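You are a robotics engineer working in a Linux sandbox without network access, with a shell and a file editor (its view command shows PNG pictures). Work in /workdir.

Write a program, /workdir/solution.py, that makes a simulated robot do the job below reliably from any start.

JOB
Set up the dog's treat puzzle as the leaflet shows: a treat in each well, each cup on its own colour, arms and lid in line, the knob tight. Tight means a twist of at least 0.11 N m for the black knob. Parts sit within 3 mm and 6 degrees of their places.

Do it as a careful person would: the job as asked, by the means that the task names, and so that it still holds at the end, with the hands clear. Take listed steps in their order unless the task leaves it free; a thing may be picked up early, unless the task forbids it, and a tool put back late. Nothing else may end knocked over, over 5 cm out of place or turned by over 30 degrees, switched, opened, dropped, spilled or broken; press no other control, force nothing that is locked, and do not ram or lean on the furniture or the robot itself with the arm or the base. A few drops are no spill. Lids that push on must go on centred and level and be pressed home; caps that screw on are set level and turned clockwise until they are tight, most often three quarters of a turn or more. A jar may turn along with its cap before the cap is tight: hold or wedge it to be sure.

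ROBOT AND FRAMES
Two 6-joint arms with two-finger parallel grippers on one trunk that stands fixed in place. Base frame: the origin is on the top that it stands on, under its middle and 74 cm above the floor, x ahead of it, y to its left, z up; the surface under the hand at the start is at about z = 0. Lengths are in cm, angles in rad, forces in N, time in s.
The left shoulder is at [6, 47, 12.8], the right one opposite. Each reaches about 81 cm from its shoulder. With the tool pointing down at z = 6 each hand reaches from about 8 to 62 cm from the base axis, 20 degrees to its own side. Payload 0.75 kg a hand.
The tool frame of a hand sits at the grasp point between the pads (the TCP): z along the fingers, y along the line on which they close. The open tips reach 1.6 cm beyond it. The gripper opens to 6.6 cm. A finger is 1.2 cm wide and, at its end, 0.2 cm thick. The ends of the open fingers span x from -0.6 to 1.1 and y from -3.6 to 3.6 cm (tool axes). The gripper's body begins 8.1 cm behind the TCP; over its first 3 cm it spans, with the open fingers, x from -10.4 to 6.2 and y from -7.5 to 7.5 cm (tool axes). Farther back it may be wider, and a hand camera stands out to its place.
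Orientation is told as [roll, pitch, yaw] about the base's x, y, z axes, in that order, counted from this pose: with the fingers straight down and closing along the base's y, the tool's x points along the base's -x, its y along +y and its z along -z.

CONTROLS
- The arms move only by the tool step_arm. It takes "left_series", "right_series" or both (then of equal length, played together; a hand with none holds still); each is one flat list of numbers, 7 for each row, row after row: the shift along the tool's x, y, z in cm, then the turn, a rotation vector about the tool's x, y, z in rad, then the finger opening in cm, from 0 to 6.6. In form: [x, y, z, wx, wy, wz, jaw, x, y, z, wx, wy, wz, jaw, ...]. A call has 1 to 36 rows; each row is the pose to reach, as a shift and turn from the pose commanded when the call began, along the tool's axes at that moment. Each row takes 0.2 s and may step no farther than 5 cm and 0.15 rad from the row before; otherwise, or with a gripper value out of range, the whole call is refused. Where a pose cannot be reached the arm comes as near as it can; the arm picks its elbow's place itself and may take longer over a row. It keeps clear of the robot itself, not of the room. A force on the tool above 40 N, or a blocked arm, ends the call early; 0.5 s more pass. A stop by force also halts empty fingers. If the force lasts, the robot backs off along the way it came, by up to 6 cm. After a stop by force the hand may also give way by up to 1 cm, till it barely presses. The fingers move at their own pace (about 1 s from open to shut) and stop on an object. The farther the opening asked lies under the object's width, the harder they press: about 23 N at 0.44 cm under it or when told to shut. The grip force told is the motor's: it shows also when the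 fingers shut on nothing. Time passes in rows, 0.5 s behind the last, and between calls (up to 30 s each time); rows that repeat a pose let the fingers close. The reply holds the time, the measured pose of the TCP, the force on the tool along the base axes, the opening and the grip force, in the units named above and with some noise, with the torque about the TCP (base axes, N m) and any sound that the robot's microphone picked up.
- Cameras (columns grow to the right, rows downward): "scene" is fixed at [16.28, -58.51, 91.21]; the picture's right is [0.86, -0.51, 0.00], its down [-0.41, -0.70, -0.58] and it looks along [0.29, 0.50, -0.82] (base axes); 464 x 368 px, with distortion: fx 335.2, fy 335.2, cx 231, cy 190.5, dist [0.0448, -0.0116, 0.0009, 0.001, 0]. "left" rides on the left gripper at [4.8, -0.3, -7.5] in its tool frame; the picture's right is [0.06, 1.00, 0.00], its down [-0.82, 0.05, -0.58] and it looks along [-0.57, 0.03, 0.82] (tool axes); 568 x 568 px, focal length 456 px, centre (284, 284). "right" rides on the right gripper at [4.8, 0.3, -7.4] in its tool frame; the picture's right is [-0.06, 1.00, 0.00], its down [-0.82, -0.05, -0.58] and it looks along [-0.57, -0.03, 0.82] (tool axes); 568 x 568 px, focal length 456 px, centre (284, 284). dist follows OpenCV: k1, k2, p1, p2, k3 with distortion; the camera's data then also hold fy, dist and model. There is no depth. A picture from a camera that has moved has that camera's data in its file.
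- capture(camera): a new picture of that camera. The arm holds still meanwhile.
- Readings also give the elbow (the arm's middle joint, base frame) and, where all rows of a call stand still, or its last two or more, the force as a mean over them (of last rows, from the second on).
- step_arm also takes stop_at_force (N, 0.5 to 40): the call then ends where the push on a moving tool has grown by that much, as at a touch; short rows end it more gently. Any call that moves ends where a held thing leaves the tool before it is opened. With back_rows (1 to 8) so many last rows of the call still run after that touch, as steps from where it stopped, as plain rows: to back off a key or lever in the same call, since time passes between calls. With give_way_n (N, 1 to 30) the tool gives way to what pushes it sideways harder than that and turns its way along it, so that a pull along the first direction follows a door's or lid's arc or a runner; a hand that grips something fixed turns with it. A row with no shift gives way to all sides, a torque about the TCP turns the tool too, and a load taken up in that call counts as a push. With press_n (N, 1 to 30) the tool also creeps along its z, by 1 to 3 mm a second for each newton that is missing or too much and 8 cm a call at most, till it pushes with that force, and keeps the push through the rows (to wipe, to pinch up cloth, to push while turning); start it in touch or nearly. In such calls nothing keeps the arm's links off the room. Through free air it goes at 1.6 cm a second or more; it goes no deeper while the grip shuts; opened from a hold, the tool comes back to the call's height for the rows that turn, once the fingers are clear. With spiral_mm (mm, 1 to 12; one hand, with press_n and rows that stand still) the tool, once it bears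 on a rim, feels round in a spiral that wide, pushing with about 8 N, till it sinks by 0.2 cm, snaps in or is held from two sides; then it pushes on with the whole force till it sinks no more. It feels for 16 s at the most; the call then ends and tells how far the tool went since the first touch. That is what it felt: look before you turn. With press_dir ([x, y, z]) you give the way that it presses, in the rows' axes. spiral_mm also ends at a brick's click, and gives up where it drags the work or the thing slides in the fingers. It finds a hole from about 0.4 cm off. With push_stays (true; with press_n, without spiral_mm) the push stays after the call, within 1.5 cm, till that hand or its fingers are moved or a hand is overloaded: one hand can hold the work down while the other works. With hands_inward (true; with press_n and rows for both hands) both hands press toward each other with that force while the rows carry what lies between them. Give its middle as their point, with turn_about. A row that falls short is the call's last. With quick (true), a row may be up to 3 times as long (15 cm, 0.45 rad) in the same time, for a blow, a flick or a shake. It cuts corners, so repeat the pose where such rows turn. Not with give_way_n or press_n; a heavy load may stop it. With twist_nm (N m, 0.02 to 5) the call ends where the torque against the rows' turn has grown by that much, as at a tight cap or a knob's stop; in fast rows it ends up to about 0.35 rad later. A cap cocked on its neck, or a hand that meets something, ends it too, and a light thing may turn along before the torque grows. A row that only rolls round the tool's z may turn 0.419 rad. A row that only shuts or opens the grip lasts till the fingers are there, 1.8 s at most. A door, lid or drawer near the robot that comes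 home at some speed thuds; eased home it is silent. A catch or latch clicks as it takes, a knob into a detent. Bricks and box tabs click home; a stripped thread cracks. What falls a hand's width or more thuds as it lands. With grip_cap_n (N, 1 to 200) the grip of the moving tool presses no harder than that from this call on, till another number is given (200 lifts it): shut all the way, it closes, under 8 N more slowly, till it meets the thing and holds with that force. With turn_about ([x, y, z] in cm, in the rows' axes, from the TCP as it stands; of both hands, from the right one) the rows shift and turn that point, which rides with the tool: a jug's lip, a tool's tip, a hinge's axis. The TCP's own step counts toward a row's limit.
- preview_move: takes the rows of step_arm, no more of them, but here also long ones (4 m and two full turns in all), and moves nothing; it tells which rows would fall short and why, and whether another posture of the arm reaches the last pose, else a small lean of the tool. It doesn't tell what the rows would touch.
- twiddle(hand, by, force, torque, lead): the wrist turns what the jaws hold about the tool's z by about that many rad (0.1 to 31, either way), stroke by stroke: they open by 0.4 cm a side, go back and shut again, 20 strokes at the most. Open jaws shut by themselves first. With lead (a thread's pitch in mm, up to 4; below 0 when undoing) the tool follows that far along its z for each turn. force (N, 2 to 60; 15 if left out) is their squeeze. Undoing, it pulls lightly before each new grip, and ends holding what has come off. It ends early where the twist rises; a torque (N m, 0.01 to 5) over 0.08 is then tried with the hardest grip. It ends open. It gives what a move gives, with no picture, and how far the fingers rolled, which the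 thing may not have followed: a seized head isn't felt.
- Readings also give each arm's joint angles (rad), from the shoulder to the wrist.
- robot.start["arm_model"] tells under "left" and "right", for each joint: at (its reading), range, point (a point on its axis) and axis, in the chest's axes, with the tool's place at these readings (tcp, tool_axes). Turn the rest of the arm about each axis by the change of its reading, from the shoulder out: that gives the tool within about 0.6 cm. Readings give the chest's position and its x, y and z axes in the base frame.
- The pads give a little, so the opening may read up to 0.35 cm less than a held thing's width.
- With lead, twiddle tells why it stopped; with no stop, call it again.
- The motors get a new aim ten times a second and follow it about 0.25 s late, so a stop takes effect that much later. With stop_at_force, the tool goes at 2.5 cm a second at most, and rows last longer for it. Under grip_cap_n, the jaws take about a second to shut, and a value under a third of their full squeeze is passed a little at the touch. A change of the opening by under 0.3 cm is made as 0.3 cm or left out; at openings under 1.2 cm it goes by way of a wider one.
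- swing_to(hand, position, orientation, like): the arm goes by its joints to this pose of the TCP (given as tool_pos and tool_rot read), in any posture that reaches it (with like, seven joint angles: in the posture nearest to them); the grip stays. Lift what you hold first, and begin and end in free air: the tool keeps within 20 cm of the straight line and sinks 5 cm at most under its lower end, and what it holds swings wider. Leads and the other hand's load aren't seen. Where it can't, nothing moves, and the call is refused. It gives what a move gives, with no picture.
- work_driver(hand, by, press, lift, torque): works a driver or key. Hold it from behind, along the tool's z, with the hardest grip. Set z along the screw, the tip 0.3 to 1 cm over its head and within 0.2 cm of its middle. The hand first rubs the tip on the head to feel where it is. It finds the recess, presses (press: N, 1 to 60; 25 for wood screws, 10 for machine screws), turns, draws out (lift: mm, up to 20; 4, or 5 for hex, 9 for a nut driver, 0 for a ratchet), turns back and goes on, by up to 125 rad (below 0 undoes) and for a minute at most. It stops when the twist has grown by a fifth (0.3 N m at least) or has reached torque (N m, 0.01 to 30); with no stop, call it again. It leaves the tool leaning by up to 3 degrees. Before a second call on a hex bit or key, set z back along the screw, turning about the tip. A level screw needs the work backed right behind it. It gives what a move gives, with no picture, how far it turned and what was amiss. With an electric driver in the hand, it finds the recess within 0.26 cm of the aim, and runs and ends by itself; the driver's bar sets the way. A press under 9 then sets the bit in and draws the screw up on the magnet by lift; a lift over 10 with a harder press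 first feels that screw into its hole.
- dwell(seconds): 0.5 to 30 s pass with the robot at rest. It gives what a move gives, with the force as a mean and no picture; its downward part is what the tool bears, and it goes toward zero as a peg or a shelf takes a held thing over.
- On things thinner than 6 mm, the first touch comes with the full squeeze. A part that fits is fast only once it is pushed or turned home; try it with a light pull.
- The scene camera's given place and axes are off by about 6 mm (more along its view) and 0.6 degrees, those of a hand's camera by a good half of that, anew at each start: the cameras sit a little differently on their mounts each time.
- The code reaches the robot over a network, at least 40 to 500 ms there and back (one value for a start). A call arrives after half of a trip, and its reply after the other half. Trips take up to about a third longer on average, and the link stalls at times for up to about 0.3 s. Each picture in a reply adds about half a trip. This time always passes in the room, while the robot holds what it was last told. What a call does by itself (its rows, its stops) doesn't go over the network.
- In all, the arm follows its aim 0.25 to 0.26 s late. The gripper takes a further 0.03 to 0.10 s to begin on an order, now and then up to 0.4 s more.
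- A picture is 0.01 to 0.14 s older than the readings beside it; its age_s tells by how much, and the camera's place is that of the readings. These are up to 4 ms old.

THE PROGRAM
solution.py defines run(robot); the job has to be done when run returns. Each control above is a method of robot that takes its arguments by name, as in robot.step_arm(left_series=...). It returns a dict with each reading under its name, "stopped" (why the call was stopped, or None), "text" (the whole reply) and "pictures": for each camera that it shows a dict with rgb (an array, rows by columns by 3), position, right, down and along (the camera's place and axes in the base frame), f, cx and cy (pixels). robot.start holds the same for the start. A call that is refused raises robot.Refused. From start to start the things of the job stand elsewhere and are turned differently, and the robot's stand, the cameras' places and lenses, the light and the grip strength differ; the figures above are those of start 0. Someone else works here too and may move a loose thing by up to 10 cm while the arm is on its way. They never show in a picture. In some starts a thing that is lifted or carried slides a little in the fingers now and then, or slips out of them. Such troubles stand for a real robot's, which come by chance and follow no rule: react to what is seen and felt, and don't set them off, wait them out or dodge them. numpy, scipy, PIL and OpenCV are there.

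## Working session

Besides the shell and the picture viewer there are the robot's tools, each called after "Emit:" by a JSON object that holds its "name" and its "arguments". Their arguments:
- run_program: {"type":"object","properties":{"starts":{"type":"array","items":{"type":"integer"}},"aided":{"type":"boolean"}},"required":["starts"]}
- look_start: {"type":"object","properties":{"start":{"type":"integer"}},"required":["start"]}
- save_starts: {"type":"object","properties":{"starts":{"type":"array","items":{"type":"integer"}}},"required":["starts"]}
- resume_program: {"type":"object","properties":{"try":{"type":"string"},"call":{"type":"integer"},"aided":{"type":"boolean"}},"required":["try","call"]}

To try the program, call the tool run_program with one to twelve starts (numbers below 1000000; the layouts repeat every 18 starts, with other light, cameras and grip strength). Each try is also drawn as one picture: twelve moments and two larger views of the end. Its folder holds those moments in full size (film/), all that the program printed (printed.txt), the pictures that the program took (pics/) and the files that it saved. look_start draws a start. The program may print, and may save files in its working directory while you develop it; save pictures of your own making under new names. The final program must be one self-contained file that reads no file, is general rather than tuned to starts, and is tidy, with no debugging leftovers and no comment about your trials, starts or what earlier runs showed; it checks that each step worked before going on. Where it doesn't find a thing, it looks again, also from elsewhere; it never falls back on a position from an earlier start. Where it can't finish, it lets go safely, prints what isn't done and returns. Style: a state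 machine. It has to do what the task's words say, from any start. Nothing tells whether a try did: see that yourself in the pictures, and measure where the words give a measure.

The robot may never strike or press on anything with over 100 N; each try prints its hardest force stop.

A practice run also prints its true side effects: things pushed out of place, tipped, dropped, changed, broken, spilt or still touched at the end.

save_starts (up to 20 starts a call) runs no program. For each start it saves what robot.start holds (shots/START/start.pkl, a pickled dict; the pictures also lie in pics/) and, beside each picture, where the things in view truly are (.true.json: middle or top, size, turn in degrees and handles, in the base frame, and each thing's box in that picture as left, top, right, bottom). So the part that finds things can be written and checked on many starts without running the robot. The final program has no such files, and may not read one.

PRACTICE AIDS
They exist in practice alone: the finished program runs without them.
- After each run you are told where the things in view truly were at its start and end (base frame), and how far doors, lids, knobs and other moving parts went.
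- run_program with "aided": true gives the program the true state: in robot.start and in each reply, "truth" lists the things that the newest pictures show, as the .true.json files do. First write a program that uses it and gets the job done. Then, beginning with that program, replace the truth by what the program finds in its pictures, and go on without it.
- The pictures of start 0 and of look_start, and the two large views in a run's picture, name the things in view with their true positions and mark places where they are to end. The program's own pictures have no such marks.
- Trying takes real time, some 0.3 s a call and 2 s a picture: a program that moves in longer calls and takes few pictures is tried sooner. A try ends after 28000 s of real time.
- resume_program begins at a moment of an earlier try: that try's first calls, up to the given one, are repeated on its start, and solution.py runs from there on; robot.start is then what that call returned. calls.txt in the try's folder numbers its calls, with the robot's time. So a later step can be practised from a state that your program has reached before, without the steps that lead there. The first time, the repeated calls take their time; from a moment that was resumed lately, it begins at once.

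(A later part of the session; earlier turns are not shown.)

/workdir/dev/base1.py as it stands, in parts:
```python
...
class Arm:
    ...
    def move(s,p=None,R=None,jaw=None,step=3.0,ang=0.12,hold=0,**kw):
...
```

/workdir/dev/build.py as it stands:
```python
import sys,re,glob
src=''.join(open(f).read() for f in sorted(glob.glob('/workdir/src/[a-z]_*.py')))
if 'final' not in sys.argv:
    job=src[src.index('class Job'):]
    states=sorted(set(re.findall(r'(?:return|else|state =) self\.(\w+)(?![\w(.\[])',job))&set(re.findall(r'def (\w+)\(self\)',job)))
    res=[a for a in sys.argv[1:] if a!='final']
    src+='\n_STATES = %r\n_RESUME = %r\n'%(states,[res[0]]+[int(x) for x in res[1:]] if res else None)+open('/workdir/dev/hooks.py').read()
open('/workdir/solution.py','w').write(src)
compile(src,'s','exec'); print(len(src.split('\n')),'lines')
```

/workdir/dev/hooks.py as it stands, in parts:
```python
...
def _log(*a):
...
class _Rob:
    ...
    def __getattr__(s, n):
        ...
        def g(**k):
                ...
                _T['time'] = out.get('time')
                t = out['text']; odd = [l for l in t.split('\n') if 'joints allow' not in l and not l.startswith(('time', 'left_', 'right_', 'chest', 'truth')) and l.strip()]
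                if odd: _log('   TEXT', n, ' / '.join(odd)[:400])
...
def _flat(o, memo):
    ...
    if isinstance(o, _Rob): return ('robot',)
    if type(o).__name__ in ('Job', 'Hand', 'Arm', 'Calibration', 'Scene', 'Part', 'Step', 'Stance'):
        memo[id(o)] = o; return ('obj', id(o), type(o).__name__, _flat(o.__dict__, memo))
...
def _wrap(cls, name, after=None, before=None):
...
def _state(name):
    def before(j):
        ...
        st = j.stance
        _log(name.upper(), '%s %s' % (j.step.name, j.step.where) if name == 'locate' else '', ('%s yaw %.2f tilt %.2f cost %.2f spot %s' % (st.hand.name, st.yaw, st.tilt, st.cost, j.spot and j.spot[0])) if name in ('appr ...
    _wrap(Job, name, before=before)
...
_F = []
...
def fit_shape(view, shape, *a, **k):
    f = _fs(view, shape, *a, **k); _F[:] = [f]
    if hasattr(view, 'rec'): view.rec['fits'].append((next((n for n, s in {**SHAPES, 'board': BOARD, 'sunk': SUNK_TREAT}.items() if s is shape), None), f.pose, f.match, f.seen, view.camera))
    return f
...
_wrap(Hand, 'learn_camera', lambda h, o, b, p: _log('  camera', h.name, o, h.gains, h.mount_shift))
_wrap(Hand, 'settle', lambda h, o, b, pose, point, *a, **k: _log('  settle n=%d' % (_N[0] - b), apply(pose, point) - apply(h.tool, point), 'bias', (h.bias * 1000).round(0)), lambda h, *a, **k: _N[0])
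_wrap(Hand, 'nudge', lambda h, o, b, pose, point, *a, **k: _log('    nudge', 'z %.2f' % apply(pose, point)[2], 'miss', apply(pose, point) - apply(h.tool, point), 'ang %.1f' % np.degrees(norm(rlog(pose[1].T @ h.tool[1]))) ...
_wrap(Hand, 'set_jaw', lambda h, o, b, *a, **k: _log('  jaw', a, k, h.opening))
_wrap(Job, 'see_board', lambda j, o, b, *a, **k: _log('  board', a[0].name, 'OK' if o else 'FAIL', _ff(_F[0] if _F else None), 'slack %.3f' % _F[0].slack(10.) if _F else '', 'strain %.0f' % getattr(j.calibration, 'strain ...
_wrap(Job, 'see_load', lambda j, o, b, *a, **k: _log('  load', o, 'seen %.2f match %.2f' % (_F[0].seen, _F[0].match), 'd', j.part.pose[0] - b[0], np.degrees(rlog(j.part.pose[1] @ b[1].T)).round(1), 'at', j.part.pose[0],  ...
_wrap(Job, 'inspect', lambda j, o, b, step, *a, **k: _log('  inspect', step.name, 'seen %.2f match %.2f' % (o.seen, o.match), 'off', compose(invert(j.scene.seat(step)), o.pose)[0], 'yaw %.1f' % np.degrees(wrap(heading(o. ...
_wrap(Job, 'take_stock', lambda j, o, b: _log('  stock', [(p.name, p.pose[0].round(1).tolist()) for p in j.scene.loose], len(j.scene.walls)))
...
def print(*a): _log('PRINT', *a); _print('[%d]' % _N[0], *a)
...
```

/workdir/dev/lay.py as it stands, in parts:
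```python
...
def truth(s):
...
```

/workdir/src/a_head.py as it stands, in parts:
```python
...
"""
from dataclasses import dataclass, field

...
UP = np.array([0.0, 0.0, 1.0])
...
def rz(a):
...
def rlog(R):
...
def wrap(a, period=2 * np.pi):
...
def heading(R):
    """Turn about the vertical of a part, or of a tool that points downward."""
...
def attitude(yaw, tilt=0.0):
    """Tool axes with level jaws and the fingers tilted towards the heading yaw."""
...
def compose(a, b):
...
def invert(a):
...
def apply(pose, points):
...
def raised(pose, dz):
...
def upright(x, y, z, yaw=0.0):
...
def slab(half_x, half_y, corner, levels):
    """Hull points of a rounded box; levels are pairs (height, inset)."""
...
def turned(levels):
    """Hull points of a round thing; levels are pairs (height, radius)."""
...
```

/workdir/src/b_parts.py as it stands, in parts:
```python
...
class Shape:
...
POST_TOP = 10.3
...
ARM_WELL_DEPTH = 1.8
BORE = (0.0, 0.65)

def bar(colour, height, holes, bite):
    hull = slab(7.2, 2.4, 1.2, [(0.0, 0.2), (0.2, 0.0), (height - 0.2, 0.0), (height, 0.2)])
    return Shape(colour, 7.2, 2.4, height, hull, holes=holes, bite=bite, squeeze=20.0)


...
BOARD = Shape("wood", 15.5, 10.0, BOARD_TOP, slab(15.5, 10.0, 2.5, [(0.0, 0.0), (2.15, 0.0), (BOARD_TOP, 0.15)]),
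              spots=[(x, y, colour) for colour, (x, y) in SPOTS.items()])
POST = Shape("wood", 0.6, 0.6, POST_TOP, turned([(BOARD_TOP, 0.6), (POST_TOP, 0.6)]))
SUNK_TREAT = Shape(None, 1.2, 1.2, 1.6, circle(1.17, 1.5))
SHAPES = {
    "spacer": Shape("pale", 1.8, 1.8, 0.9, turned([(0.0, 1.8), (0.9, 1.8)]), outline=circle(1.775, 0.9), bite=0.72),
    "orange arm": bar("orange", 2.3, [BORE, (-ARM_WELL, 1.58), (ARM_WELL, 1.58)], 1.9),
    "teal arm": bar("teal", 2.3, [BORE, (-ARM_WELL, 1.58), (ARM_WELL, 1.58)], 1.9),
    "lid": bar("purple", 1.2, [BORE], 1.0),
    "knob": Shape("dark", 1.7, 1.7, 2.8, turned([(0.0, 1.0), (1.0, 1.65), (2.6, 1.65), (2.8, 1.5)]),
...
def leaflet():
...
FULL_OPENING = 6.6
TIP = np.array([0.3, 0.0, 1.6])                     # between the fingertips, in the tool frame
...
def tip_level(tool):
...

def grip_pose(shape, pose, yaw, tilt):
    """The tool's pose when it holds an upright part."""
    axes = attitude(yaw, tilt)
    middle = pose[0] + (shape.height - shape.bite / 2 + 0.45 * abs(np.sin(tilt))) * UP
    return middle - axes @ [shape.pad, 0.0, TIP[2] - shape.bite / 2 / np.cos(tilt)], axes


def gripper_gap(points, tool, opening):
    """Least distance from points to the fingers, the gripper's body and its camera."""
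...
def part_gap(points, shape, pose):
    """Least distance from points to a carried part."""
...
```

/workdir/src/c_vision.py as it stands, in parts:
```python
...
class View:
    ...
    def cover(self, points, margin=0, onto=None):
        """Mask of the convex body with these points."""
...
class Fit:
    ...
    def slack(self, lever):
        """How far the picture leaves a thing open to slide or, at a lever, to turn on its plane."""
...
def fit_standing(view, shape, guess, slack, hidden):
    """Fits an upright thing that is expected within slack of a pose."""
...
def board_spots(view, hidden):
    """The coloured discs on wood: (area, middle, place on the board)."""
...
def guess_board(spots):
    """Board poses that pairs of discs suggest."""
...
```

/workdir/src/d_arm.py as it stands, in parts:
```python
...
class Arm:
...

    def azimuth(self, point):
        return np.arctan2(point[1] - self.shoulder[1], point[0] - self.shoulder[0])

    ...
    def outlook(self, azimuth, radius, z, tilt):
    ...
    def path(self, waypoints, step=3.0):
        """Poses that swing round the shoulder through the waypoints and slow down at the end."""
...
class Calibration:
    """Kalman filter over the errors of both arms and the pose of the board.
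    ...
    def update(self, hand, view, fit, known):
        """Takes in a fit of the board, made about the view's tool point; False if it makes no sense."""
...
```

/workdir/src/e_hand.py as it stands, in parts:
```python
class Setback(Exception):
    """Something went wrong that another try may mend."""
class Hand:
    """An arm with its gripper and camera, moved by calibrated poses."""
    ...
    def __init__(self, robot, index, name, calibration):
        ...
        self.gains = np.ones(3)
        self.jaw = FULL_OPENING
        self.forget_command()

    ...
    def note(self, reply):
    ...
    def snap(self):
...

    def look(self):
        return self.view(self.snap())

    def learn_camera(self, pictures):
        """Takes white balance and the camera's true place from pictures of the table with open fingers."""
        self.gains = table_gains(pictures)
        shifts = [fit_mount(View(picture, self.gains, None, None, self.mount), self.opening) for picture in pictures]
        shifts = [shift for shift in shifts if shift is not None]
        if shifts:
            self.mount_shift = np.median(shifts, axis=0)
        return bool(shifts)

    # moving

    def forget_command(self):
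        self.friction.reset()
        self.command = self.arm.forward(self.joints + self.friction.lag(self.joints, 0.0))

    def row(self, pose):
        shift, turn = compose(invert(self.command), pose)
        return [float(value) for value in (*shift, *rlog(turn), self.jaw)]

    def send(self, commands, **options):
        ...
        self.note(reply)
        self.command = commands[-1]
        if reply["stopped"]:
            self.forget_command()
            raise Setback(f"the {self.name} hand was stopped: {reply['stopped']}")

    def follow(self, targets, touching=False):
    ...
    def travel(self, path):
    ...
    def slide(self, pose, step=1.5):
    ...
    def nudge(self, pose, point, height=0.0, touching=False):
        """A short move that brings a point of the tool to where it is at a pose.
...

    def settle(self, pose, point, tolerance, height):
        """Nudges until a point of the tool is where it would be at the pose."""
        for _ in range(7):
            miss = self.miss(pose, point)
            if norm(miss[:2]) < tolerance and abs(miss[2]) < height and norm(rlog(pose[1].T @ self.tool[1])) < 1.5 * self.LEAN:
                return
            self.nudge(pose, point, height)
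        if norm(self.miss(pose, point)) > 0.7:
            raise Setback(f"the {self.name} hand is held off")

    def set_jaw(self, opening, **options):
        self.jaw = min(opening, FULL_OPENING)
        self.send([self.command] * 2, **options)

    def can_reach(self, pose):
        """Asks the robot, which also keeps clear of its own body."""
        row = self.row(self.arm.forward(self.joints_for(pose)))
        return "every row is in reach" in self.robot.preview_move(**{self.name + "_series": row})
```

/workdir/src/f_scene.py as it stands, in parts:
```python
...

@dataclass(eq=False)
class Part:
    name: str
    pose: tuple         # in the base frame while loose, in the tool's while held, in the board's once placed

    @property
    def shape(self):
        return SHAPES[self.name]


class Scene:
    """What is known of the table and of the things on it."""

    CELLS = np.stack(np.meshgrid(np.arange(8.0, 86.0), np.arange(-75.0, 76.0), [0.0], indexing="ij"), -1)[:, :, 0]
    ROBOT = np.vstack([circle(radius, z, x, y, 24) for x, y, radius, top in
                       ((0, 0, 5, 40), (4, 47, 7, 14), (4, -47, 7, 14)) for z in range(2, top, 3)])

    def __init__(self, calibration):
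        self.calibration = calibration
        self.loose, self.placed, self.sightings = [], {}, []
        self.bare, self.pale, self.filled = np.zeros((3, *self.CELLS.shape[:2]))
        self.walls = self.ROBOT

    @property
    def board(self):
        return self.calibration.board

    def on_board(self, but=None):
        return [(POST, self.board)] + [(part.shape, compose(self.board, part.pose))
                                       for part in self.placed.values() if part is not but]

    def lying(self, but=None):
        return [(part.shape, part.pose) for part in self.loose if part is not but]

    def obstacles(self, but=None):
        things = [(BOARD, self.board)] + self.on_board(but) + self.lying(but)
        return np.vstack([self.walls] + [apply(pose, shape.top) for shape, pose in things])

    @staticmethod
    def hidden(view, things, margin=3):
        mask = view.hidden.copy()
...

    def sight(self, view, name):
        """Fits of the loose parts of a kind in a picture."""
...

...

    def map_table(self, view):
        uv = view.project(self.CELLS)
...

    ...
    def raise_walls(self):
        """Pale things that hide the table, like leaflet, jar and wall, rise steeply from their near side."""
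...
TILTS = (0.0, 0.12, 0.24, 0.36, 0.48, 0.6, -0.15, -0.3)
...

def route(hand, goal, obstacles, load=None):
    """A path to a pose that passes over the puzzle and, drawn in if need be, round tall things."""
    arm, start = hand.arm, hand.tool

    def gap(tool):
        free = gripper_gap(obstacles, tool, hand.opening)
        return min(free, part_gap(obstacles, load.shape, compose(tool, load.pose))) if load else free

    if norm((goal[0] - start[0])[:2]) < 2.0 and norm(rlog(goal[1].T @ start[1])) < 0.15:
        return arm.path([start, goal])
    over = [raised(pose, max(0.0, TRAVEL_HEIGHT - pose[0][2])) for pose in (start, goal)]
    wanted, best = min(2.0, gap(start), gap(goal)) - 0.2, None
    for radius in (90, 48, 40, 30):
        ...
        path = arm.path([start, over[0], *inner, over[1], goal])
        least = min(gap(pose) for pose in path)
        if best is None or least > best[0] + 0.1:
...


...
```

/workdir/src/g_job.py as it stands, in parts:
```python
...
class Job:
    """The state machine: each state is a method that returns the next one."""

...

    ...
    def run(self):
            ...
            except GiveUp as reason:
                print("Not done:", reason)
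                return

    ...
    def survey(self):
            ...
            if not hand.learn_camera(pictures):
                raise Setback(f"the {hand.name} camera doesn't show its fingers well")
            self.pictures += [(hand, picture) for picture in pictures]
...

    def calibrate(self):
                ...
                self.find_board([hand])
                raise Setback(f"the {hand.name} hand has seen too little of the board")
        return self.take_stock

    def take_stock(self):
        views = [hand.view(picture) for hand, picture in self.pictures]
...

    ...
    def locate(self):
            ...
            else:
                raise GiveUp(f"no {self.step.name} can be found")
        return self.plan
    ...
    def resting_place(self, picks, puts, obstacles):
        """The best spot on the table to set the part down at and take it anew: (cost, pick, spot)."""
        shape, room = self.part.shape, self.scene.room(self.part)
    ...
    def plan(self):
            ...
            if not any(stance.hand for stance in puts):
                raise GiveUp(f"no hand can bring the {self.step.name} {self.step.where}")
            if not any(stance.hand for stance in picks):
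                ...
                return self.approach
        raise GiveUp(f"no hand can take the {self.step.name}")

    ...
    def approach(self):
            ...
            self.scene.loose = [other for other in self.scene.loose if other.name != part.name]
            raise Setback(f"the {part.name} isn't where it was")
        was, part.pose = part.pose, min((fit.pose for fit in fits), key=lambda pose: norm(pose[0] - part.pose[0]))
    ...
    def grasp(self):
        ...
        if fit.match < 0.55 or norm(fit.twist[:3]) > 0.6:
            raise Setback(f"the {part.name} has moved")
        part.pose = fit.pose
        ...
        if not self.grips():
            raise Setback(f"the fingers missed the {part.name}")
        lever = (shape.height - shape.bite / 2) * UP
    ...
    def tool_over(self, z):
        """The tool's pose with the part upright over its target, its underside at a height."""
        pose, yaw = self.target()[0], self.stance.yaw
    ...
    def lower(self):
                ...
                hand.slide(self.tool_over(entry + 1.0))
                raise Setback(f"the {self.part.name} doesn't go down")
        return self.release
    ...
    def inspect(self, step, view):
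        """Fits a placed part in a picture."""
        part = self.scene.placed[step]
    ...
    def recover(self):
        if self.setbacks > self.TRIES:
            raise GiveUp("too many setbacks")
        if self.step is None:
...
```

```bash
cd /workdir && python3 - <<'E'
def sub(f,a,b,cnt=1):
    s=open(f).read(); assert a in s,(f,a); open(f,'w').write(s.replace(a,b) if cnt==0 else s.replace(a,b,cnt))
sub('src/a_head.py','import dataclass, field','import dataclass, field, replace')
sub('src/b_parts.py','''    hull = slab(7.2, 2.4, 1.2, [(0.0, 0.2), (0.2, 0.0), (height - 0.2, 0.0), (height, 0.2)])
    return Shape(colour, 7.2, 2.4, height, hull, holes=holes, bite=bite, squeeze=20.0)''','''    hull = slab(7.2, 2.38, 1.2, [(0.0, 0.0), (height, 0.0)])
    return Shape(colour, 7.2, 2.4, height, hull, holes=holes, bite=bite, squeeze=20.0)''')
sub('src/b_parts.py','BORE = (0.0, 0.65)','BORE = (0.0, 0.66)')
sub('src/b_parts.py','''def grip_pose(shape, pose, yaw, tilt):
    """The tool's pose when it holds an upright part."""
    axes = attitude(yaw, tilt)
    middle = pose[0] + (shape.height - shape.bite / 2 + 0.45 * abs(np.sin(tilt))) * UP
''','''def grip_pose(shape, pose, yaw, tilt, along):
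    """The tool's pose when it holds an upright part, some way along it from its middle."""
    axes = attitude(yaw, tilt)
    middle = pose[0] + along * rz(yaw)[:, 0] + (shape.height - shape.bite / 2 + 0.45 * abs(np.sin(tilt))) * UP
''')
sub('src/d_arm.py','''    def azimuth(self, point):''','''    def crowds_foot(self, tool):
        """The robot keeps a low gripper off the arm's foot; only the camera's side may come close."""
        body = tool[0] - 7.0 * tool[1][:, 2]
        is_narrow = abs(wrap(heading(tool[1]) - self.azimuth(body))) < 0.15 and tool[1][2, 0] > -0.01
        return norm((body - self.shoulder)[:2]) < (15.5 if is_narrow else 18.3)

    def azimuth(self, point):''')
sub('src/e_hand.py','''        self.command = commands[-1]
        if reply["stopped"]:
            self.forget_command()
            raise''','''        self.command = commands[-1]
        if reply["stopped"] or "out of reach" in reply["text"]:
            self.forget_command()
        if reply["stopped"]:
            raise''')
s=open('src/e_hand.py').read()
a=s.index("    def settle(self"); b=s.index("    def can_reach(self")
s=s[:a]+'''    def settle(self, pose, point, tolerance, height):
        """Nudges until a point of the tool is where it would be at the pose."""
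        for attempt in range(7):
            miss, turn = self.miss(pose, point), norm(rlog(pose[1].T @ self.tool[1]))
            if norm(miss[:2]) < tolerance and abs(miss[2]) < height and turn < 1.5 * self.LEAN:
                return
            if attempt > 1 and norm(miss) > 0.9:
                raise Setback(f"the {self.name} hand is held off")
            self.nudge(pose, point, height)

    def shut(self, squeeze):
        self.jaw = 0.0
        self.send([self.command] * 2, grip_cap_n=squeeze)

    def open(self, opening):
        self.jaw = opening
        for _ in range(4):
            self.send([self.command] * 2)
            if self.opening > opening - 0.35:
                return
        raise Setback(f"the {self.name} fingers don't open")

'''+s[b:]
open('src/e_hand.py','w').write(s)

s=open('src/f_scene.py').read()
a=s.index("@dataclass\nclass Stance"); b=s.index("def route(")
s=s[:a]+'''@dataclass
class Stance:
    """How a hand holds a part, and at which heading; the cost is infinite where it can't."""
    hand: Hand
    tilt: float
    along: float
    yaw: float = 0.0
    cost: float = np.inf


def grips(hands, shape):
    return [Stance(hand, tilt, along) for hand in hands for tilt in TILTS
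            for along in ((0.0,) if shape.is_round else (0.0, 4.5, -4.5))]


def jaw_for(shape):
    return min(2 * shape.half_width + 1.3, FULL_OPENING)


def best_stance(grip, shape, pose, lift, obstacles, ruled_out):
    """The best heading at which a grip holds a part at a pose and can lift it clear."""
    hand, best = grip.hand, replace(grip, cost=np.inf)
    azimuth = hand.arm.azimuth(pose[0])
    yaws = azimuth + np.arange(24) * np.pi / 12 if shape.is_round else heading(pose[1]) + np.array([0.0, np.pi])
    obstacles = obstacles[norm((obstacles - pose[0])[:, :2], axis=1) < 26]
    for yaw in sorted(yaws, key=lambda yaw: abs(wrap(yaw - azimuth))):
        cost = 0.25 * abs(wrap(yaw - azimuth))
        if cost > best.cost:
            break
        tool = grip_pose(shape, pose, yaw, grip.tilt, grip.along)
        margin = min(hand.margin(tool), hand.margin(raised(tool, lift)))
        if margin < 0.04 or hand.arm.crowds_foot(tool) or any(
                name == hand.name and norm(tool[0] - other[0]) < 2 and norm(rlog(tool[1].T @ other[1])) < 0.1
                for name, other in ruled_out):
            continue
        gap = gripper_gap(obstacles, tool, jaw_for(shape))
        cost += 4 * max(0.0, 0.2 - margin) + 0.5 * max(0.0, 2.2 - gap) ** 2
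        if gap > 0.3 and cost < best.cost:
            best = replace(grip, yaw=yaw, cost=cost)
    return best


def best_move(picks, puts):
    """The cheapest pair of stances with the same grip: its cost and the first of the two."""
    return min(((pick.cost + put.cost + 2.5 * abs(pick.tilt) + 0.25 * abs(pick.along), pick)
                for pick, put in zip(picks, puts)), key=lambda move: move[0])


'''+s[b:]
open('src/f_scene.py','w').write(s)
E
cat > src/g_rig.py <<'E'
# ---------------------------------------------------------------- both hands at the table

class GiveUp(Exception):
    """The job can't be finished."""


class Rig:
    """Moves one hand at a time and keeps track of the board."""

    SURVEY = (0.45, 0.0, -0.45, -0.9, -1.35)        # azimuths, counted towards the arm's own side
    BOARD_VIEWS = ((30, 0.0, -0.1), (24, 0.9, 0.1), (33, -0.9, -0.15), (22, -0.4, 0.2), (27, 0.45, -0.25),
                   (36, 0.3, 0.0), (36, -0.3, -0.2), (28, 1.4, 0.0))    # distance, turn and tilt

    def __init__(self, robot):
        self.robot = robot
        self.calibration = Calibration()
        self.hands = [Hand(robot, i, name, self.calibration) for i, name in enumerate(("left", "right"))]
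        self.scene = Scene(self.calibration)
        self.knows_board = False

    def obstacles(self):
        return self.scene.obstacles() if self.knows_board else self.scene.walls

    def go(self, hand, pose):
        for other in self.hands:
            if other is not hand:
                self.park(other)
        hand.travel(route(hand, pose, self.obstacles()))

    def park(self, hand):
        pose = hand.arm.outlook(0.3 * hand.arm.side, 22, 30, -0.2)
        if norm(pose[0] - hand.tool[0]) > 5:
            hand.travel(route(hand, pose, self.obstacles()))

    def nearest_first(self, point):
        return sorted(self.hands, key=lambda hand: norm(hand.arm.shoulder - point))

    def looks(self, places):
        """Pictures from those of the places (hand, pose) that are safe to go to."""
        for hand, pose in places:
            if hand.margin(pose) > -0.03 and pose[0][2] > 16 and clearance(hand, pose, self.obstacles()) > 3:
                self.go(hand, pose)
                yield hand, hand.look()

    def places_round(self, point, hands):
        return [(hand, viewpoint(hand, point, *view)) for hand in hands for view in self.BOARD_VIEWS]

    def places_anywhere(self, hands):
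        return [(hand, hand.arm.outlook(azimuth * hand.arm.side, radius, z, tilt))
                for radius, z, tilt, shift in ((24, 28, -0.25, 0.0), (38, 28, -0.3, -0.22), (22, 26, -0.55, 0.2))
                for hand in hands for azimuth in np.add(self.SURVEY, shift)]

    def see_board(self, hand, view, spots=None):
        """Fits the board in a picture and learns from it; None if it isn't seen well.

        With a list of spots, which it adds to, it also finds a board that lies elsewhere.
        """
        hidden, board = self.scene.hidden(view, self.scene.on_board()), self.scene.board

        def attempts():
            if self.knows_board:
                yield board, [0.5, 0.5, 0.3, 0.01, 0.01, 0.03], 14
            if spots is not None:
                spots.extend(board_spots(view, hidden))
                for guess in list(guess_board(spots))[:4]:
                    yield guess, [3, 3, 1.5, 0.1, 0.1, 0.2], 28

        for guess, spread, reach in attempts():
            fit = fit_shape(view, BOARD, guess, spread, reach, pivot=view.tool[0], hidden=hidden)
            if fit.match > 0.8 and fit.seen > (0.05 if guess is board else 0.3):
                if self.calibration.update(hand, view, fit, self.knows_board):
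                    self.knows_board = True
                    return fit
        return None

    def find_board(self, hands):
        spots = []
        places = self.places_round(self.scene.board[0], hands) * self.knows_board + self.places_anywhere(hands)
        for hand, view in self.looks(places):
            fit = self.see_board(hand, view, spots)
            if fit and fit.slack(10.0) < 0.05:
                return view
        raise GiveUp("the board can't be found")


E
git init -q 2>/dev/null; mv src/g_job.py src/h_job.py
python3 - <<'E'
def sub(f,a,b):
    s=open(f).read(); assert a in s,(f,a); open(f,'w').write(s.replace(a,b,1))
sub('/workdir/src/f_scene.py','''def route(hand, goal, obstacles, load=None):
    """A path to a pose that passes over the puzzle and, drawn in if need be, round tall things."""
    arm, start = hand.arm, hand.tool

    def gap(tool):
        free = gripper_gap(obstacles, tool, hand.opening)
        return min(free, part_gap(obstacles, load.shape, compose(tool, load.pose))) if load else free

''','''def clearance(hand, tool, obstacles):
    """Least distance from obstacles to a hand at a pose and to what it carries."""
    free, load = gripper_gap(obstacles, tool, hand.opening), hand.load
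    return min(free, part_gap(obstacles, load.shape, compose(tool, load.pose))) if load else free


def route(hand, goal, obstacles):
    """A path to a pose that passes over the puzzle and, drawn in if need be, round tall things."""
    arm, start = hand.arm, hand.tool
''')
sub('/workdir/src/f_scene.py','wanted, best = min(2.0, gap(start), gap(goal)) - 0.2, None','wanted, best = min(2.0, *(clearance(hand, pose, obstacles) for pose in (start, goal))) - 0.2, None')
sub('/workdir/src/f_scene.py','least = min(gap(pose) for pose in path)','least = min(clearance(hand, pose, obstacles) for pose in path)')
sub('/workdir/src/e_hand.py','        self.jaw = FULL_OPENING\n','        self.jaw, self.load = FULL_OPENING, None\n')
sub('/workdir/src/e_hand.py','''    def look(self):
        return self.view(self.snap())
''','''    def look(self):
        """A new view, in which the load is measured and then counts as hidden."""
        view = self.view(self.snap())
        if self.load:
            self.measure_load(view)
            view.cover(apply(compose(view.tool, self.load.pose), self.load.shape.hull), 4, view.hidden)
        return view

    def fits_round(self, shape):
        return -0.55 < self.opening - 2 * shape.half_width < 0.3

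    def measure_load(self, view):
        shape = self.load.shape
        if not self.fits_round(shape):
            raise Setback(f"the {self.load.name} has slipped out")
        pivot = apply(view.tool, [shape.pad, 0.0, TIP[2] - shape.bite / 2])
        spread = [0.3, 0.05, 0.08, 0.003, 0.003 if shape.is_round else 0.03, 0.003 if shape.is_round else 0.01]
        model = replace(shape, colour=None, outline=None) if shape.is_round else shape
        fit = fit_shape(view, model, compose(view.tool, self.load.pose), spread, 14, view.tool[1], pivot)
        if fit.match > 0.6:
            self.load.pose = compose(invert(view.tool), fit.pose)
''')
E
cat > src/h_job.py <<'E'
# ---------------------------------------------------------------- the job

class Job(Rig):
    """The state machine: each state is a method that returns the next one."""

    TRIES = 8

    def __init__(self, robot):
        super().__init__(robot)
        self.steps = leaflet()
        self.step = self.part = self.stance = self.spot = None
        self.setbacks, self.ruled_out, self.pictures = 0, [], []

    @property
    def hand(self):
        return self.stance.hand

    def run(self):
        state = self.survey
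        while state:
            try:
                state = state()
            except (Setback, self.robot.Refused) as trouble:
                print(trouble)
                self.setbacks += 1
                state = self.recover
            except GiveUp as reason:
                print("Not done:", reason)
                return

    # getting to know the table

    def survey(self):
        for hand in self.hands:
            self.park(hand)
        self.pictures = []
        for hand in self.hands:
            pictures = []
            for azimuth in self.SURVEY:
                self.go(hand, hand.arm.outlook(azimuth * hand.arm.side, 22, 30, -0.2))
                pictures.append(hand.snap())
            if not hand.learn_camera(pictures):
                raise Setback(f"the {hand.name} camera doesn't show its fingers well")
            self.pictures += [(hand, picture) for picture in pictures]
            for picture in pictures:
                self.see_board(hand, hand.view(picture), [])
        return self.calibrate

    def calibrate(self):
        if not self.knows_board:
            self.find_board(self.hands)
        for hand in reversed(self.hands):
            good = 0
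            for place in self.BOARD_VIEWS:
                for _, view in self.looks([(hand, viewpoint(hand, self.scene.board[0], *place))]):
                    good += self.see_board(hand, view, []) is not None
                if good == 5:
                    break
            if good < 3:
                self.find_board([hand])
                raise Setback(f"the {hand.name} hand has seen too little of the board")
        return self.take_stock

    def take_stock(self):
        views = [hand.view(picture) for hand, picture in self.pictures]
        sightings = [sighting for view in views for sighting in self.scene.sightings(view, SHAPES)]
        self.scene.adopt(sightings)
        for view in views:
            self.scene.map_table(view)
        self.scene.raise_walls()
        self.scene.loose = []
        self.scene.adopt(sightings)
        return self.next_step

    # choosing what to do

    def next_step(self):
        todo = [step for step in self.steps if step not in self.scene.placed]
        if not todo:
            return self.finish
        self.step, self.setbacks, self.ruled_out = todo[0], 0, []
        return self.locate

    def candidates(self):
        return [part for part in self.scene.loose if part.name == self.step.name]

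    def locate(self):
        if self.candidates():
            return self.plan
        places = self.places_anywhere(self.hands)
        if self.part and self.part.name == self.step.name:
            places = self.places_round(self.part.pose[0], self.nearest_first(self.part.pose[0])[:1])[:3] + places
        for _, view in self.looks(places):
            self.scene.adopt(self.scene.sightings(view, [self.step.name]))
            if self.candidates():
                return self.plan
        raise GiveUp(f"no {self.step.name} can be found")

    def goal(self):
        """Where the step's part is to be let go, and the height from which it has to go straight down."""
        shape, seat = SHAPES[self.step.name], self.scene.seat(self.step)
        return raised(seat, max(0.0, self.step.rim + 0.3 + shape.bite - shape.height - seat[0][2])), self.step.entry

    def target(self):
        return (self.spot, 1.0) if self.spot else self.goal()

    def stances(self, pose, entry, obstacles, among=None):
        shape = self.part.shape
        return [best_stance(grip, shape, pose, entry + 0.8 - pose[0][2], obstacles, self.ruled_out)
                for grip in among or grips(self.hands, shape)]

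    def resting_place(self, picks, puts, obstacles):
        """The best spot on the table to set the part down at and take it anew: (cost, pick, spot)."""
        shape, room = self.part.shape, self.scene.room(self.part)
        picks = [pick for pick in picks if pick.cost < np.inf]
        shoulders = [[stance.hand.arm.shoulder for stance in stances if stance.cost < np.inf] for stances in (picks, puts)]
        spots = []
        for i, j in np.argwhere(room[::2, ::2] > shape.half_width + 1.0) * 2:
            for yaw in [0.0] if shape.is_round else np.arange(6) * np.pi / 6:
                ends = np.outer([-1, 1], rz(yaw)[:2, 0]) * (shape.half_length - shape.half_width) + [i, j]
                if ndimage.map_coordinates(room, ends.T, order=1).min() > shape.half_width + 1.0:
                    spot = upright(*self.scene.CELLS[i, j], yaw)
                    reach = max(norm(np.array(side) - spot[0], axis=1).min() for side in shoulders)
                    spots.append((max(reach, 50.0) - 0.5 * min(room[i, j], 7.0), spot))
        best = np.inf, None, None
        for _, spot in sorted(spots, key=lambda spot: spot[0])[:40]:
            cost, pick = best_move(picks, self.stances(spot, 2.0, obstacles, picks))
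            if cost < best[0]:
                cost += best_move(self.stances(spot, 2.0, obstacles), puts)[0]
                best = min(best, (cost, pick, spot), key=lambda way: way[0])
        return best

    def plan(self):
        shoulder = self.nearest_first(np.mean([part.pose[0] for part in self.candidates()], axis=0))[0].arm.shoulder
        for self.part in sorted(self.candidates(), key=lambda part: norm(part.pose[0] - shoulder)):
            obstacles = self.scene.obstacles(but=self.part)
            picks = self.stances(self.part.pose, self.part.pose[0][2] + self.part.shape.bite + 1.2, obstacles)
            puts = self.stances(*self.goal(), obstacles)
            if min(put.cost for put in puts) == np.inf:
                raise GiveUp(f"no hand can bring the {self.step.name} {self.step.where}")
            if min(pick.cost for pick in picks) == np.inf:
                continue
            (cost, self.stance), self.spot = best_move(picks, puts), None
            if cost > 4.0:
                detour, pick, spot = self.resting_place(picks, puts, obstacles)
                if detour + 1.5 < cost:
                    cost, self.stance, self.spot = detour, pick, spot
            if cost < np.inf:
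                return self.approach
        raise GiveUp(f"no hand can take the {self.step.name}")

    # taking a part

    def yaw_at(self, pose):
        """The stance's heading, made to agree with a long part at a pose."""
        return self.stance.yaw + (0.0 if self.part.shape.is_round else wrap(heading(pose[1]) - self.stance.yaw, np.pi))

    def pick_pose(self):
        pose = self.part.pose
        return grip_pose(self.part.shape, pose, self.yaw_at(pose), self.stance.tilt, self.stance.along)

    def approach(self):
        hand, part, shape = self.hand, self.part, self.part.shape
        hand.jaw = jaw_for(shape)
        self.go(hand, raised(self.pick_pose(), shape.bite + 4.5))
        if not hand.can_reach(self.pick_pose()):
            self.ruled_out.append((hand.name, self.pick_pose()))
            return self.plan
        fits = list(self.scene.sight(hand.look(), part.name))
        if not fits:
            self.scene.loose = [other for other in self.scene.loose if other.name != part.name]
            raise Setback(f"the {part.name} isn't where it was")
        was, part.pose = part.pose, min((fit.pose for fit in fits), key=lambda pose: norm(pose[0] - part.pose[0]))
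        if part.name == "treat" and norm(part.pose[0] - was[0]) > 1.5:
            self.scene.loose = [other for other in self.scene.loose if other.name != "treat"]
            self.scene.loose += [Part("treat", fit.pose) for fit in fits]
        turned_by = 0.0 if shape.is_round else abs(wrap(heading(part.pose[1]) - heading(was[1]), np.pi))
        return self.plan if norm(part.pose[0] - was[0]) > 1.5 or turned_by > 0.15 else self.grasp

    def grasp(self):
        hand, part, shape = self.hand, self.part, self.part.shape
        hand.nudge(raised(self.pick_pose(), shape.bite + 1.2), TIP)
        view = hand.look()
        fit = fit_standing(view, shape, part.pose, 0.4, view.hidden)
        if fit.match < 0.55 or norm(fit.twist[:3]) > 0.6:
            raise Setback(f"the {part.name} has moved")
        part.pose = fit.pose
        hand.settle(raised(self.pick_pose(), shape.bite + 0.5), TIP, 0.2, 0.35)
        if shape.bite > 0.8:
            hand.nudge(raised(self.pick_pose(), 0.6), TIP)
        hand.settle(self.pick_pose(), TIP, 0.12, 0.15)
        hand.shut(shape.squeeze)
        if not hand.fits_round(shape):
            raise Setback(f"the fingers missed the {part.name}")
        lever = (shape.height - shape.bite / 2) * UP
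        middle = apply(invert(hand.tool), part.pose[0] + lever) * [1.0, 0.0, 1.0]
        axes = attitude(0.0, -np.arcsin(hand.tool[1][2, 0])).T
        self.scene.loose.remove(part)
        part.pose, hand.load = (middle - axes @ lever, axes), part
        hand.slide(raised(hand.tool, 2.5))
        hand.look()
        return self.carry

    # putting it in its place

    def tool_over(self, z):
        """The tool's pose with the part upright over its target, its underside at a height."""
        pose = self.target()[0]
        return compose(upright(*pose[0][:2], z, self.yaw_at(pose)), invert(self.part.pose))

    def underside(self):
        return apply(self.hand.tool, self.part.pose[0])[2]

    def carry(self):
        hand, (pose, entry), obstacles = self.hand, self.target(), self.scene.obstacles()
        [put] = self.stances(pose, entry, obstacles, [self.stance])
        if put.cost == np.inf:
            puts = self.stances(*self.goal(), obstacles)
            if min(put.cost for put in puts) < np.inf:
                self.spot = self.resting_place([replace(self.stance, cost=0.0)], puts, obstacles)[2]
            if self.spot is None or self.spot is pose:
                raise GiveUp(f"no hand can bring the {self.step.name} {self.step.where}")
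            return self.carry
        self.stance = put
        self.go(hand, self.tool_over(entry + 4.5))
        if not hand.can_reach(self.tool_over(pose[0][2])):
            self.ruled_out.append((hand.name, self.tool_over(pose[0][2])))
            return self.carry
        view = hand.look()
        if not self.spot:
            fit = self.see_board(hand, view)
            if fit is None or fit.slack(10.0) > 0.1:
                view = self.find_board([hand])
            self.see_layers(view)
            if norm(self.target()[0][0] - pose[0]) > 1.0:
                return self.carry
            if norm(hand.miss(self.tool_over(entry + 4.5), self.part.pose[0])) > 4.0:
                self.go(hand, self.tool_over(entry + 4.5))
        return self.lower

    def lower(self):
        hand, entry = self.hand, self.target()[1]
        hand.nudge(self.tool_over(entry + 1.3), self.part.pose[0])
        view = hand.look()
        if not self.spot:
            self.see_board(hand, view)
            self.see_layers(view)
        hand.settle(self.tool_over(entry + 0.45), self.part.pose[0], 0.08, 0.25)
        return self.screw if self.part.name == "knob" and not self.spot else self.insert

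    def sink(self, z, slack):
        """Lowers the part's underside to a height; False if something holds it up."""
        for push in (0.0, 0.25, 0.5):
            self.hand.nudge(self.tool_over(z - push), self.part.pose[0], touching=True)
            if self.underside() < z + slack:
                return True
        return False

    def insert(self):
        (bottom, entry), hand = self.target(), self.hand
        bottom = bottom[0][2]
        is_down = all(self.sink(z, 0.45) for z in entry - np.array([0.8, 2.2, 3.7, 5.2, 6.7]) if z > bottom + 0.6)
        if is_down and self.step.carrier and not self.spot:
            bottom = self.underside() - tip_level(hand.tool) + self.step.rim + 0.3
            is_down = self.sink(bottom, 0.25)
            hand.settle(self.tool_over(bottom), self.part.pose[0], 0.25, 0.2)
        elif is_down:
            is_down = self.sink(bottom - 0.1, 0.25) or self.underside() < bottom + 0.4
        if not is_down:
            hand.slide(self.tool_over(entry + 1.0))
            raise Setback(f"the {self.part.name} doesn't go down")
        return self.release

    def screw(self):
        hand, point = self.hand, self.part.pose[0]
        for z in np.arange(POST_TOP - 0.2, 8.6, -0.3):
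            hand.nudge(self.tool_over(z), point, touching=True)
            print("knob", round(z, 2), round(self.underside(), 2))
            if self.underside() - z > 0.5:
                break
        for _ in range(3):
            reply = self.robot.twiddle(hand=hand.name, by=12.0, force=15, torque=0.16, lead=1.25)
            hand.note(reply)
            hand.forget_command()
            print(reply["stopped"], [line for line in reply["text"].split("\n") if not line.startswith(("left_", "right_", "chest"))], self.underside())
            if reply["stopped"] or "tight" in reply["text"]:
                break
        return self.release

    def release(self):
        hand, part = self.hand, self.part
        pose = compose(hand.tool, part.pose)
        hand.open(jaw_for(part.shape))
        hand.load = None
        part.pose = upright(*pose[0][:2], 0.0 if self.spot else self.step.seat[2], heading(pose[1]))
        hand.slide(raised(hand.tool, max(part.shape.bite + 6.0, self.target()[1] + 3 - pose[0][2])))
        if self.spot:
            self.scene.loose.append(part)
            return self.plan
        part.pose = compose(invert(self.scene.board), part.pose)
        self.scene.placed[self.step] = part
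        return self.check

    # making sure

    def inspect(self, step, view):
        """Fits a placed part in a picture."""
        part = self.scene.placed[step]
        shape, pose = SUNK_TREAT if part.name == "treat" else part.shape, compose(self.scene.board, part.pose)
        above = [(other, there) for other, there in self.scene.on_board(but=part)
                 if other is POST or there[0][2] > pose[0][2] + 0.8 * shape.height]
        hidden = self.scene.hidden(view, above)
        if shape.is_round:
            return fit_shape(view, shape, pose, [0.3, 0.3, 0.15, 0.003, 0.003, 0.003], 9, hidden=hidden)
        best = None
        for turn in (0.0, 0.08, -0.08, 0.16, -0.16, 0.28, -0.28, 0.4, -0.4):
            guess = compose(self.scene.seat(step), (np.zeros(3), part.pose[1] @ rz(turn)))
            fit = fit_shape(view, shape, guess, [0.05, 0.05, 0.05, 0.003, 0.003, 0.1], 9, hidden=hidden)
            best = fit if best is None or fit.match > best.match + 0.1 else best
            if best.match > 0.75:
                break
        return best

    def see_layers(self, view):
        """Notes how the arms and the lid on the post are turned."""
        for step, part in reversed(self.scene.placed.items()):
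            if not part.shape.is_round:
                fit = self.inspect(step, view)
                if fit.match > 0.6 and fit.information[5, 5] > 1 / 0.008 ** 2:
                    self.scene.turn_layer(step, heading(fit.pose[1]) - heading(self.scene.board[1]))

    def check(self):
        view = self.hand.look()
        self.see_board(self.hand, view)
        self.see_layers(view)
        if self.part.shape.is_round:
            fit = self.inspect(self.step, view)
            if fit.match > 0.5:
                self.part.pose = compose(invert(self.scene.board), fit.pose)
        return self.next_step

    def recover(self):
        if self.setbacks > self.TRIES:
            raise GiveUp("too many setbacks")
        if self.step is None:
            return self.survey
        hand = self.hand
        if hand.load and hand.fits_round(hand.load.shape):
            return self.carry
        if hand.load:
            hand.load, self.part.pose = None, upright(*hand.tool[0][:2], 0.0)
        hand.open(jaw_for(self.part.shape))
        hand.slide(raised(hand.tool, 4.0))
        return self.locate

    def finish(self):
        for hand, view in self.looks(self.places_round(self.scene.board[0], self.hands[1:])[:2]):
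            self.see_board(hand, view)
            self.see_layers(view)
            for step in self.steps[-4:]:
                self.inspect(step, view)
        for hand in self.hands:
            self.park(hand)


def run(robot):
    Job(robot).run()
E
python3 - <<'E'
def sub(f,a,b):
    s=open(f).read(); assert a in s,(f,a); open(f,'w').write(s.replace(a,b,1))
f='/workdir/src/f_scene.py'
s=open(f).read()
a=s.index("    def take_stock(self"); b=s.index("    def map_table")
s=s[:a]+'''    def sightings(self, view, names):
        """The loose parts in a picture, each with how well it is seen."""
        return [(fit.match * fit.seen / norm(fit.pose[0] - view.camera[0]), Part(name, fit.pose))
                for name in names for fit in self.sight(view, name)]

    def adopt(self, sightings):
        """Of several sightings of one part the best counts."""
        found = []
        for _, part in sorted(sightings, key=lambda sighting: -sighting[0]):
            same = [other for other in found if other.name == part.name
                    and (part.name != "treat" or norm(other.pose[0] - part.pose[0]) < 2.2)]
            if not same and norm(self.walls - part.pose[0], axis=1).min() > 2.0:
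                found.append(part)
        names = {part.name for part in found}
        self.loose = [part for part in self.loose if part.name not in names] + found

'''+s[b:]
s=s.replace("self.loose, self.placed, self.sightings = [], {}, []","self.loose, self.placed = [], {}")
s=s.replace('''    def sight(self, view, name):''','''    def turn_layer(self, layer, yaw):
        """Notes the turn of an arm or the lid on the post; treats ride along."""
        turn = np.zeros(3), rz(wrap(yaw - heading(self.placed[layer].pose[1]), np.pi))
        for step, part in self.placed.items():
            if layer in (step, step.carrier):
                part.pose = compose(turn, part.pose)

    def sight(self, view, name):''')
open(f,'w').write(s)
f='/workdir/dev/hooks.py'
s=open(f).read()
s=s.replace("'Part', 'Step', 'Stance')","'Part', 'Step', 'Stance', 'Friction')")
s=s.replace("(h.bias * 1000).round(0)","(h.friction.state[:6] * 1000).round(0)")
s=s.replace("_wrap(Hand, 'set_jaw', lambda h, o, b, *a, **k: _log('  jaw', a, k, h.opening))","for _n in ('shut', 'open'): _wrap(Hand, _n, lambda h, o, b, *a, **k: _log('  jaw', a, h.opening, 'calls', _N[0] - b, 'tips %.2f' % tip_level(h.tool)), lambda *a: _N[0])")
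a=s.index("_wrap(Job, 'see_load'"); b=s.index("_wrap(Job, 'inspect'")
s=s[:a]+"""_wrap(Hand, 'measure_load', lambda h, o, b, *a, **k: _log('  load', 'seen %.2f match %.2f' % (_F[0].seen, _F[0].match), 'd', h.load.pose[0] - b[0], np.degrees(rlog(h.load.pose[1] @ b[1].T)).round(1), 'at', h.load.pose[0], 'open', h.opening), lambda h, *a, **k: h.load.pose)
"""+s[b:]
s=s.replace("'yaw %.1f' % np.degrees(wrap(heading(o.pose[1]) - heading(j.scene.board[1]), np.pi))))","'yaw %.1f +-%.1f' % (np.degrees(wrap(heading(o.pose[1]) - heading(j.scene.board[1]), np.pi)), np.degrees(max(o.information[5, 5], 1) ** -.5))))")
s=s.replace("'%s yaw %.2f tilt %.2f cost %.2f spot %s' % (st.hand.name, st.yaw, st.tilt, st.cost,","'%s yaw %.2f tilt %.2f along %.1f cost %.2f spot %s' % (st.hand.name, st.yaw, st.tilt, st.along, st.cost,")
s=s.replace("'joints allow' not in l","'joints allow' not in l.split(':')[0]").replace("if 'joints allow' not in l.split(':')[0] and","if not l.startswith(('left joints', 'right joints')) and")
s=s.replace("next((n for n, s in {**SHAPES, 'board': BOARD, 'sunk': SUNK_TREAT}.items() if s is shape), None)","next((n for n, s in {**SHAPES, 'board': BOARD, 'sunk': SUNK_TREAT}.items() if s.hull is shape.hull), None)")
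open(f,'w').write(s)
E
grep -n "odd" dev/hooks.py; python3 dev/build.py; cat > dev/plan.py <<'E'
import sys,pickle,time
sys.path.insert(0,'/workdir/dev')
from lay import truth
import glob
exec(''.join(open(f).read() for f in sorted(glob.glob('/workdir/src/[a-z]_*.py'))))
class R:
    Refused=Exception
NM={'white spacer':'spacer','orange puzzle arm':'orange arm','teal puzzle arm':'teal arm','purple puzzle lid':'lid','black knob':'knob'}
for s in map(int,sys.argv[1:]) if sys.argv[1:] else range(18):
    r=R(); r.start=pickle.load(open(f'/workdir/shots/{s}/start.pkl','rb')); j=Job(r); T=truth(s); b=T['puzzle board']
    j.calibration.state[-3:]=*b['centre'][:2],np.radians(b['yaw']); j.knows_board=True; sc=j.scene
    for n,t in T.items():
        m=NM.get(n) or (n.split()[0]+' cup' if 'cup' in n else 'treat' if n.startswith('round dog') else None)
        if m: sc.loose.append(Part(m,upright(*t['centre'][:2],.4*(m=='treat'),np.radians(t['yaw']))))
    ok=(sc.CELLS[...,0]<56)&(sc.CELLS[...,0]>12)&(abs(sc.CELLS[...,1])<55); sc.filled+=1; sc.bare+=ok
    out=[]; t0=time.time()
    for j.step in j.steps:
        if not j.candidates():
            if j.step.name=='treat': sc.loose.append(Part('treat',upright(42,-33,.4)))
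            else: out.append('?'); sc.placed[j.step]=Part(j.step.name,upright(*j.step.seat)); continue
        txt=''
        try:
            while True:
                j.plan(); st=j.stance; txt+=st.hand.name[0]+('%.2g'%st.tilt if st.tilt else '')+('@%+d'%st.along if st.along else '')
                if not j.spot: break
                j.part.pose=j.spot; txt+='>(%d,%d)'%tuple(j.spot[0][:2])
        except GiveUp as e: txt+='FAIL '+str(e)
        sc.loose.remove(j.part); j.part.pose=upright(*j.step.seat); sc.placed[j.step]=j.part; out.append(txt)
    print(s,' '.join(out),'%.1fs'%(time.time()-t0))
E
python3 dev/plan.py
```

```text
19:                t = out['text']; odd = [l for l in t.split('\n') if not l.startswith(('left joints', 'right joints')) and not l.startswith(('time', 'left_', 'right_', 'chest', 'truth')) and l.strip()]
20:                if odd: _log('   TEXT', n, ' / '.join(odd)[:400])
1678 lines
0 l0.24 l0.12@-4 r0.12 r l0.36 r0.24 r l0.36 ? r0.24 r0.12 r r>(18,-1)l l0.12 r0.48 r r>(18,-1)l 2.4s
1 l0.12 l@-4 r r l0.12 r r l0.12 ? r r0.12 r r0.12 r r-0.15 r r 0.9s
2 l l r0.12 r l r0.24 r l0.24@-4 ? r0.36 r0.12 r r>(18,-1)l ? r r r>(18,-1)l 2.7s
3 l0.36 l>(18,9)r r r r0.6@-4 r r l>(16,9)r ? r0.12 r r0.12 r r r r0.24 r 3.4s
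4 l0.12 l0.24 r r l0.24 r r l0.24 ? r0.12 r r>(16,9)l0.12 r r r r0.12>(18,11)l0.12 r 3.5s
5 ? l r0.12 r0.48 l r0.12 r0.48 l ? r0.12 r0.48 r>(16,-7)l r0.12 r r0.6 r>(16,-3)l r0.12 3.6s
6 l l r r0.36 l r r0.36 ? ? r r>(18,1)l r0.6 r0.12 r l0.6 r-0.15>(18,1)l r 2.1s
7 l l r0.12 r l r0.12 r l ? r>(16,-9)l r r0.12 r0.12 r>(16,-9)l r r r0.24 3.3s
8 l l r0.24 r0.48 l-0.3 r0.24 r0.24 l ? r0.12 r r>(18,-5)l r0.48 r r0.12 r>(18,-5)l l0.48 3.3s
9 l0.36 l>(16,17)r0.36 r r r0.48 r r l>(16,9)r ? r0.12 r r r r r r r-0.3 3.1s
10 l l r r0.36 l r0.12 r0.24 l0.24 ? r0.12 r0.12 r>(16,-9)l r0.24 r r0.12 r>(18,-9)l r0.24 3.5s
11 l l r r0.48 l r r0.48 l ? r0.12 r>(16,3)l r>(16,3)l0.12 r0.12 r r>(16,5)l r>(16,5)l r 4.6s
12 l l r0.36 r l r0.36 r l0.12 ? r>(16,-9)l r0.12 r0.12 r0.36 l0.6 r0.36 r r0.48 2.2s
13 l l r r0.24 l r r0.24 l ? r r>(18,1)l r0.6 r0.12 r r>(18,1)l r0.6 r 2.0s
14 l l r0.36 r0.24 l r0.24 r0.24 l ? r0.6 r0.6 r r r>(16,-3)l l0.48 r r 1.9s
15 ? l0.12 r r l0.12 r r l0.12 l0.12 r r r r ? r r r 0.7s
16 l l r0.12 r l r0.12 r l ? r0.36 r0.12 r r>(16,-17)l0.36 r0.36 r0.24 r r0.12>(44,-1)l0.24 4.0s
17 l l r r l r r l ? r r0.12 r0.12 r0.12 r r0.12 r0.24 r 0.9s
```

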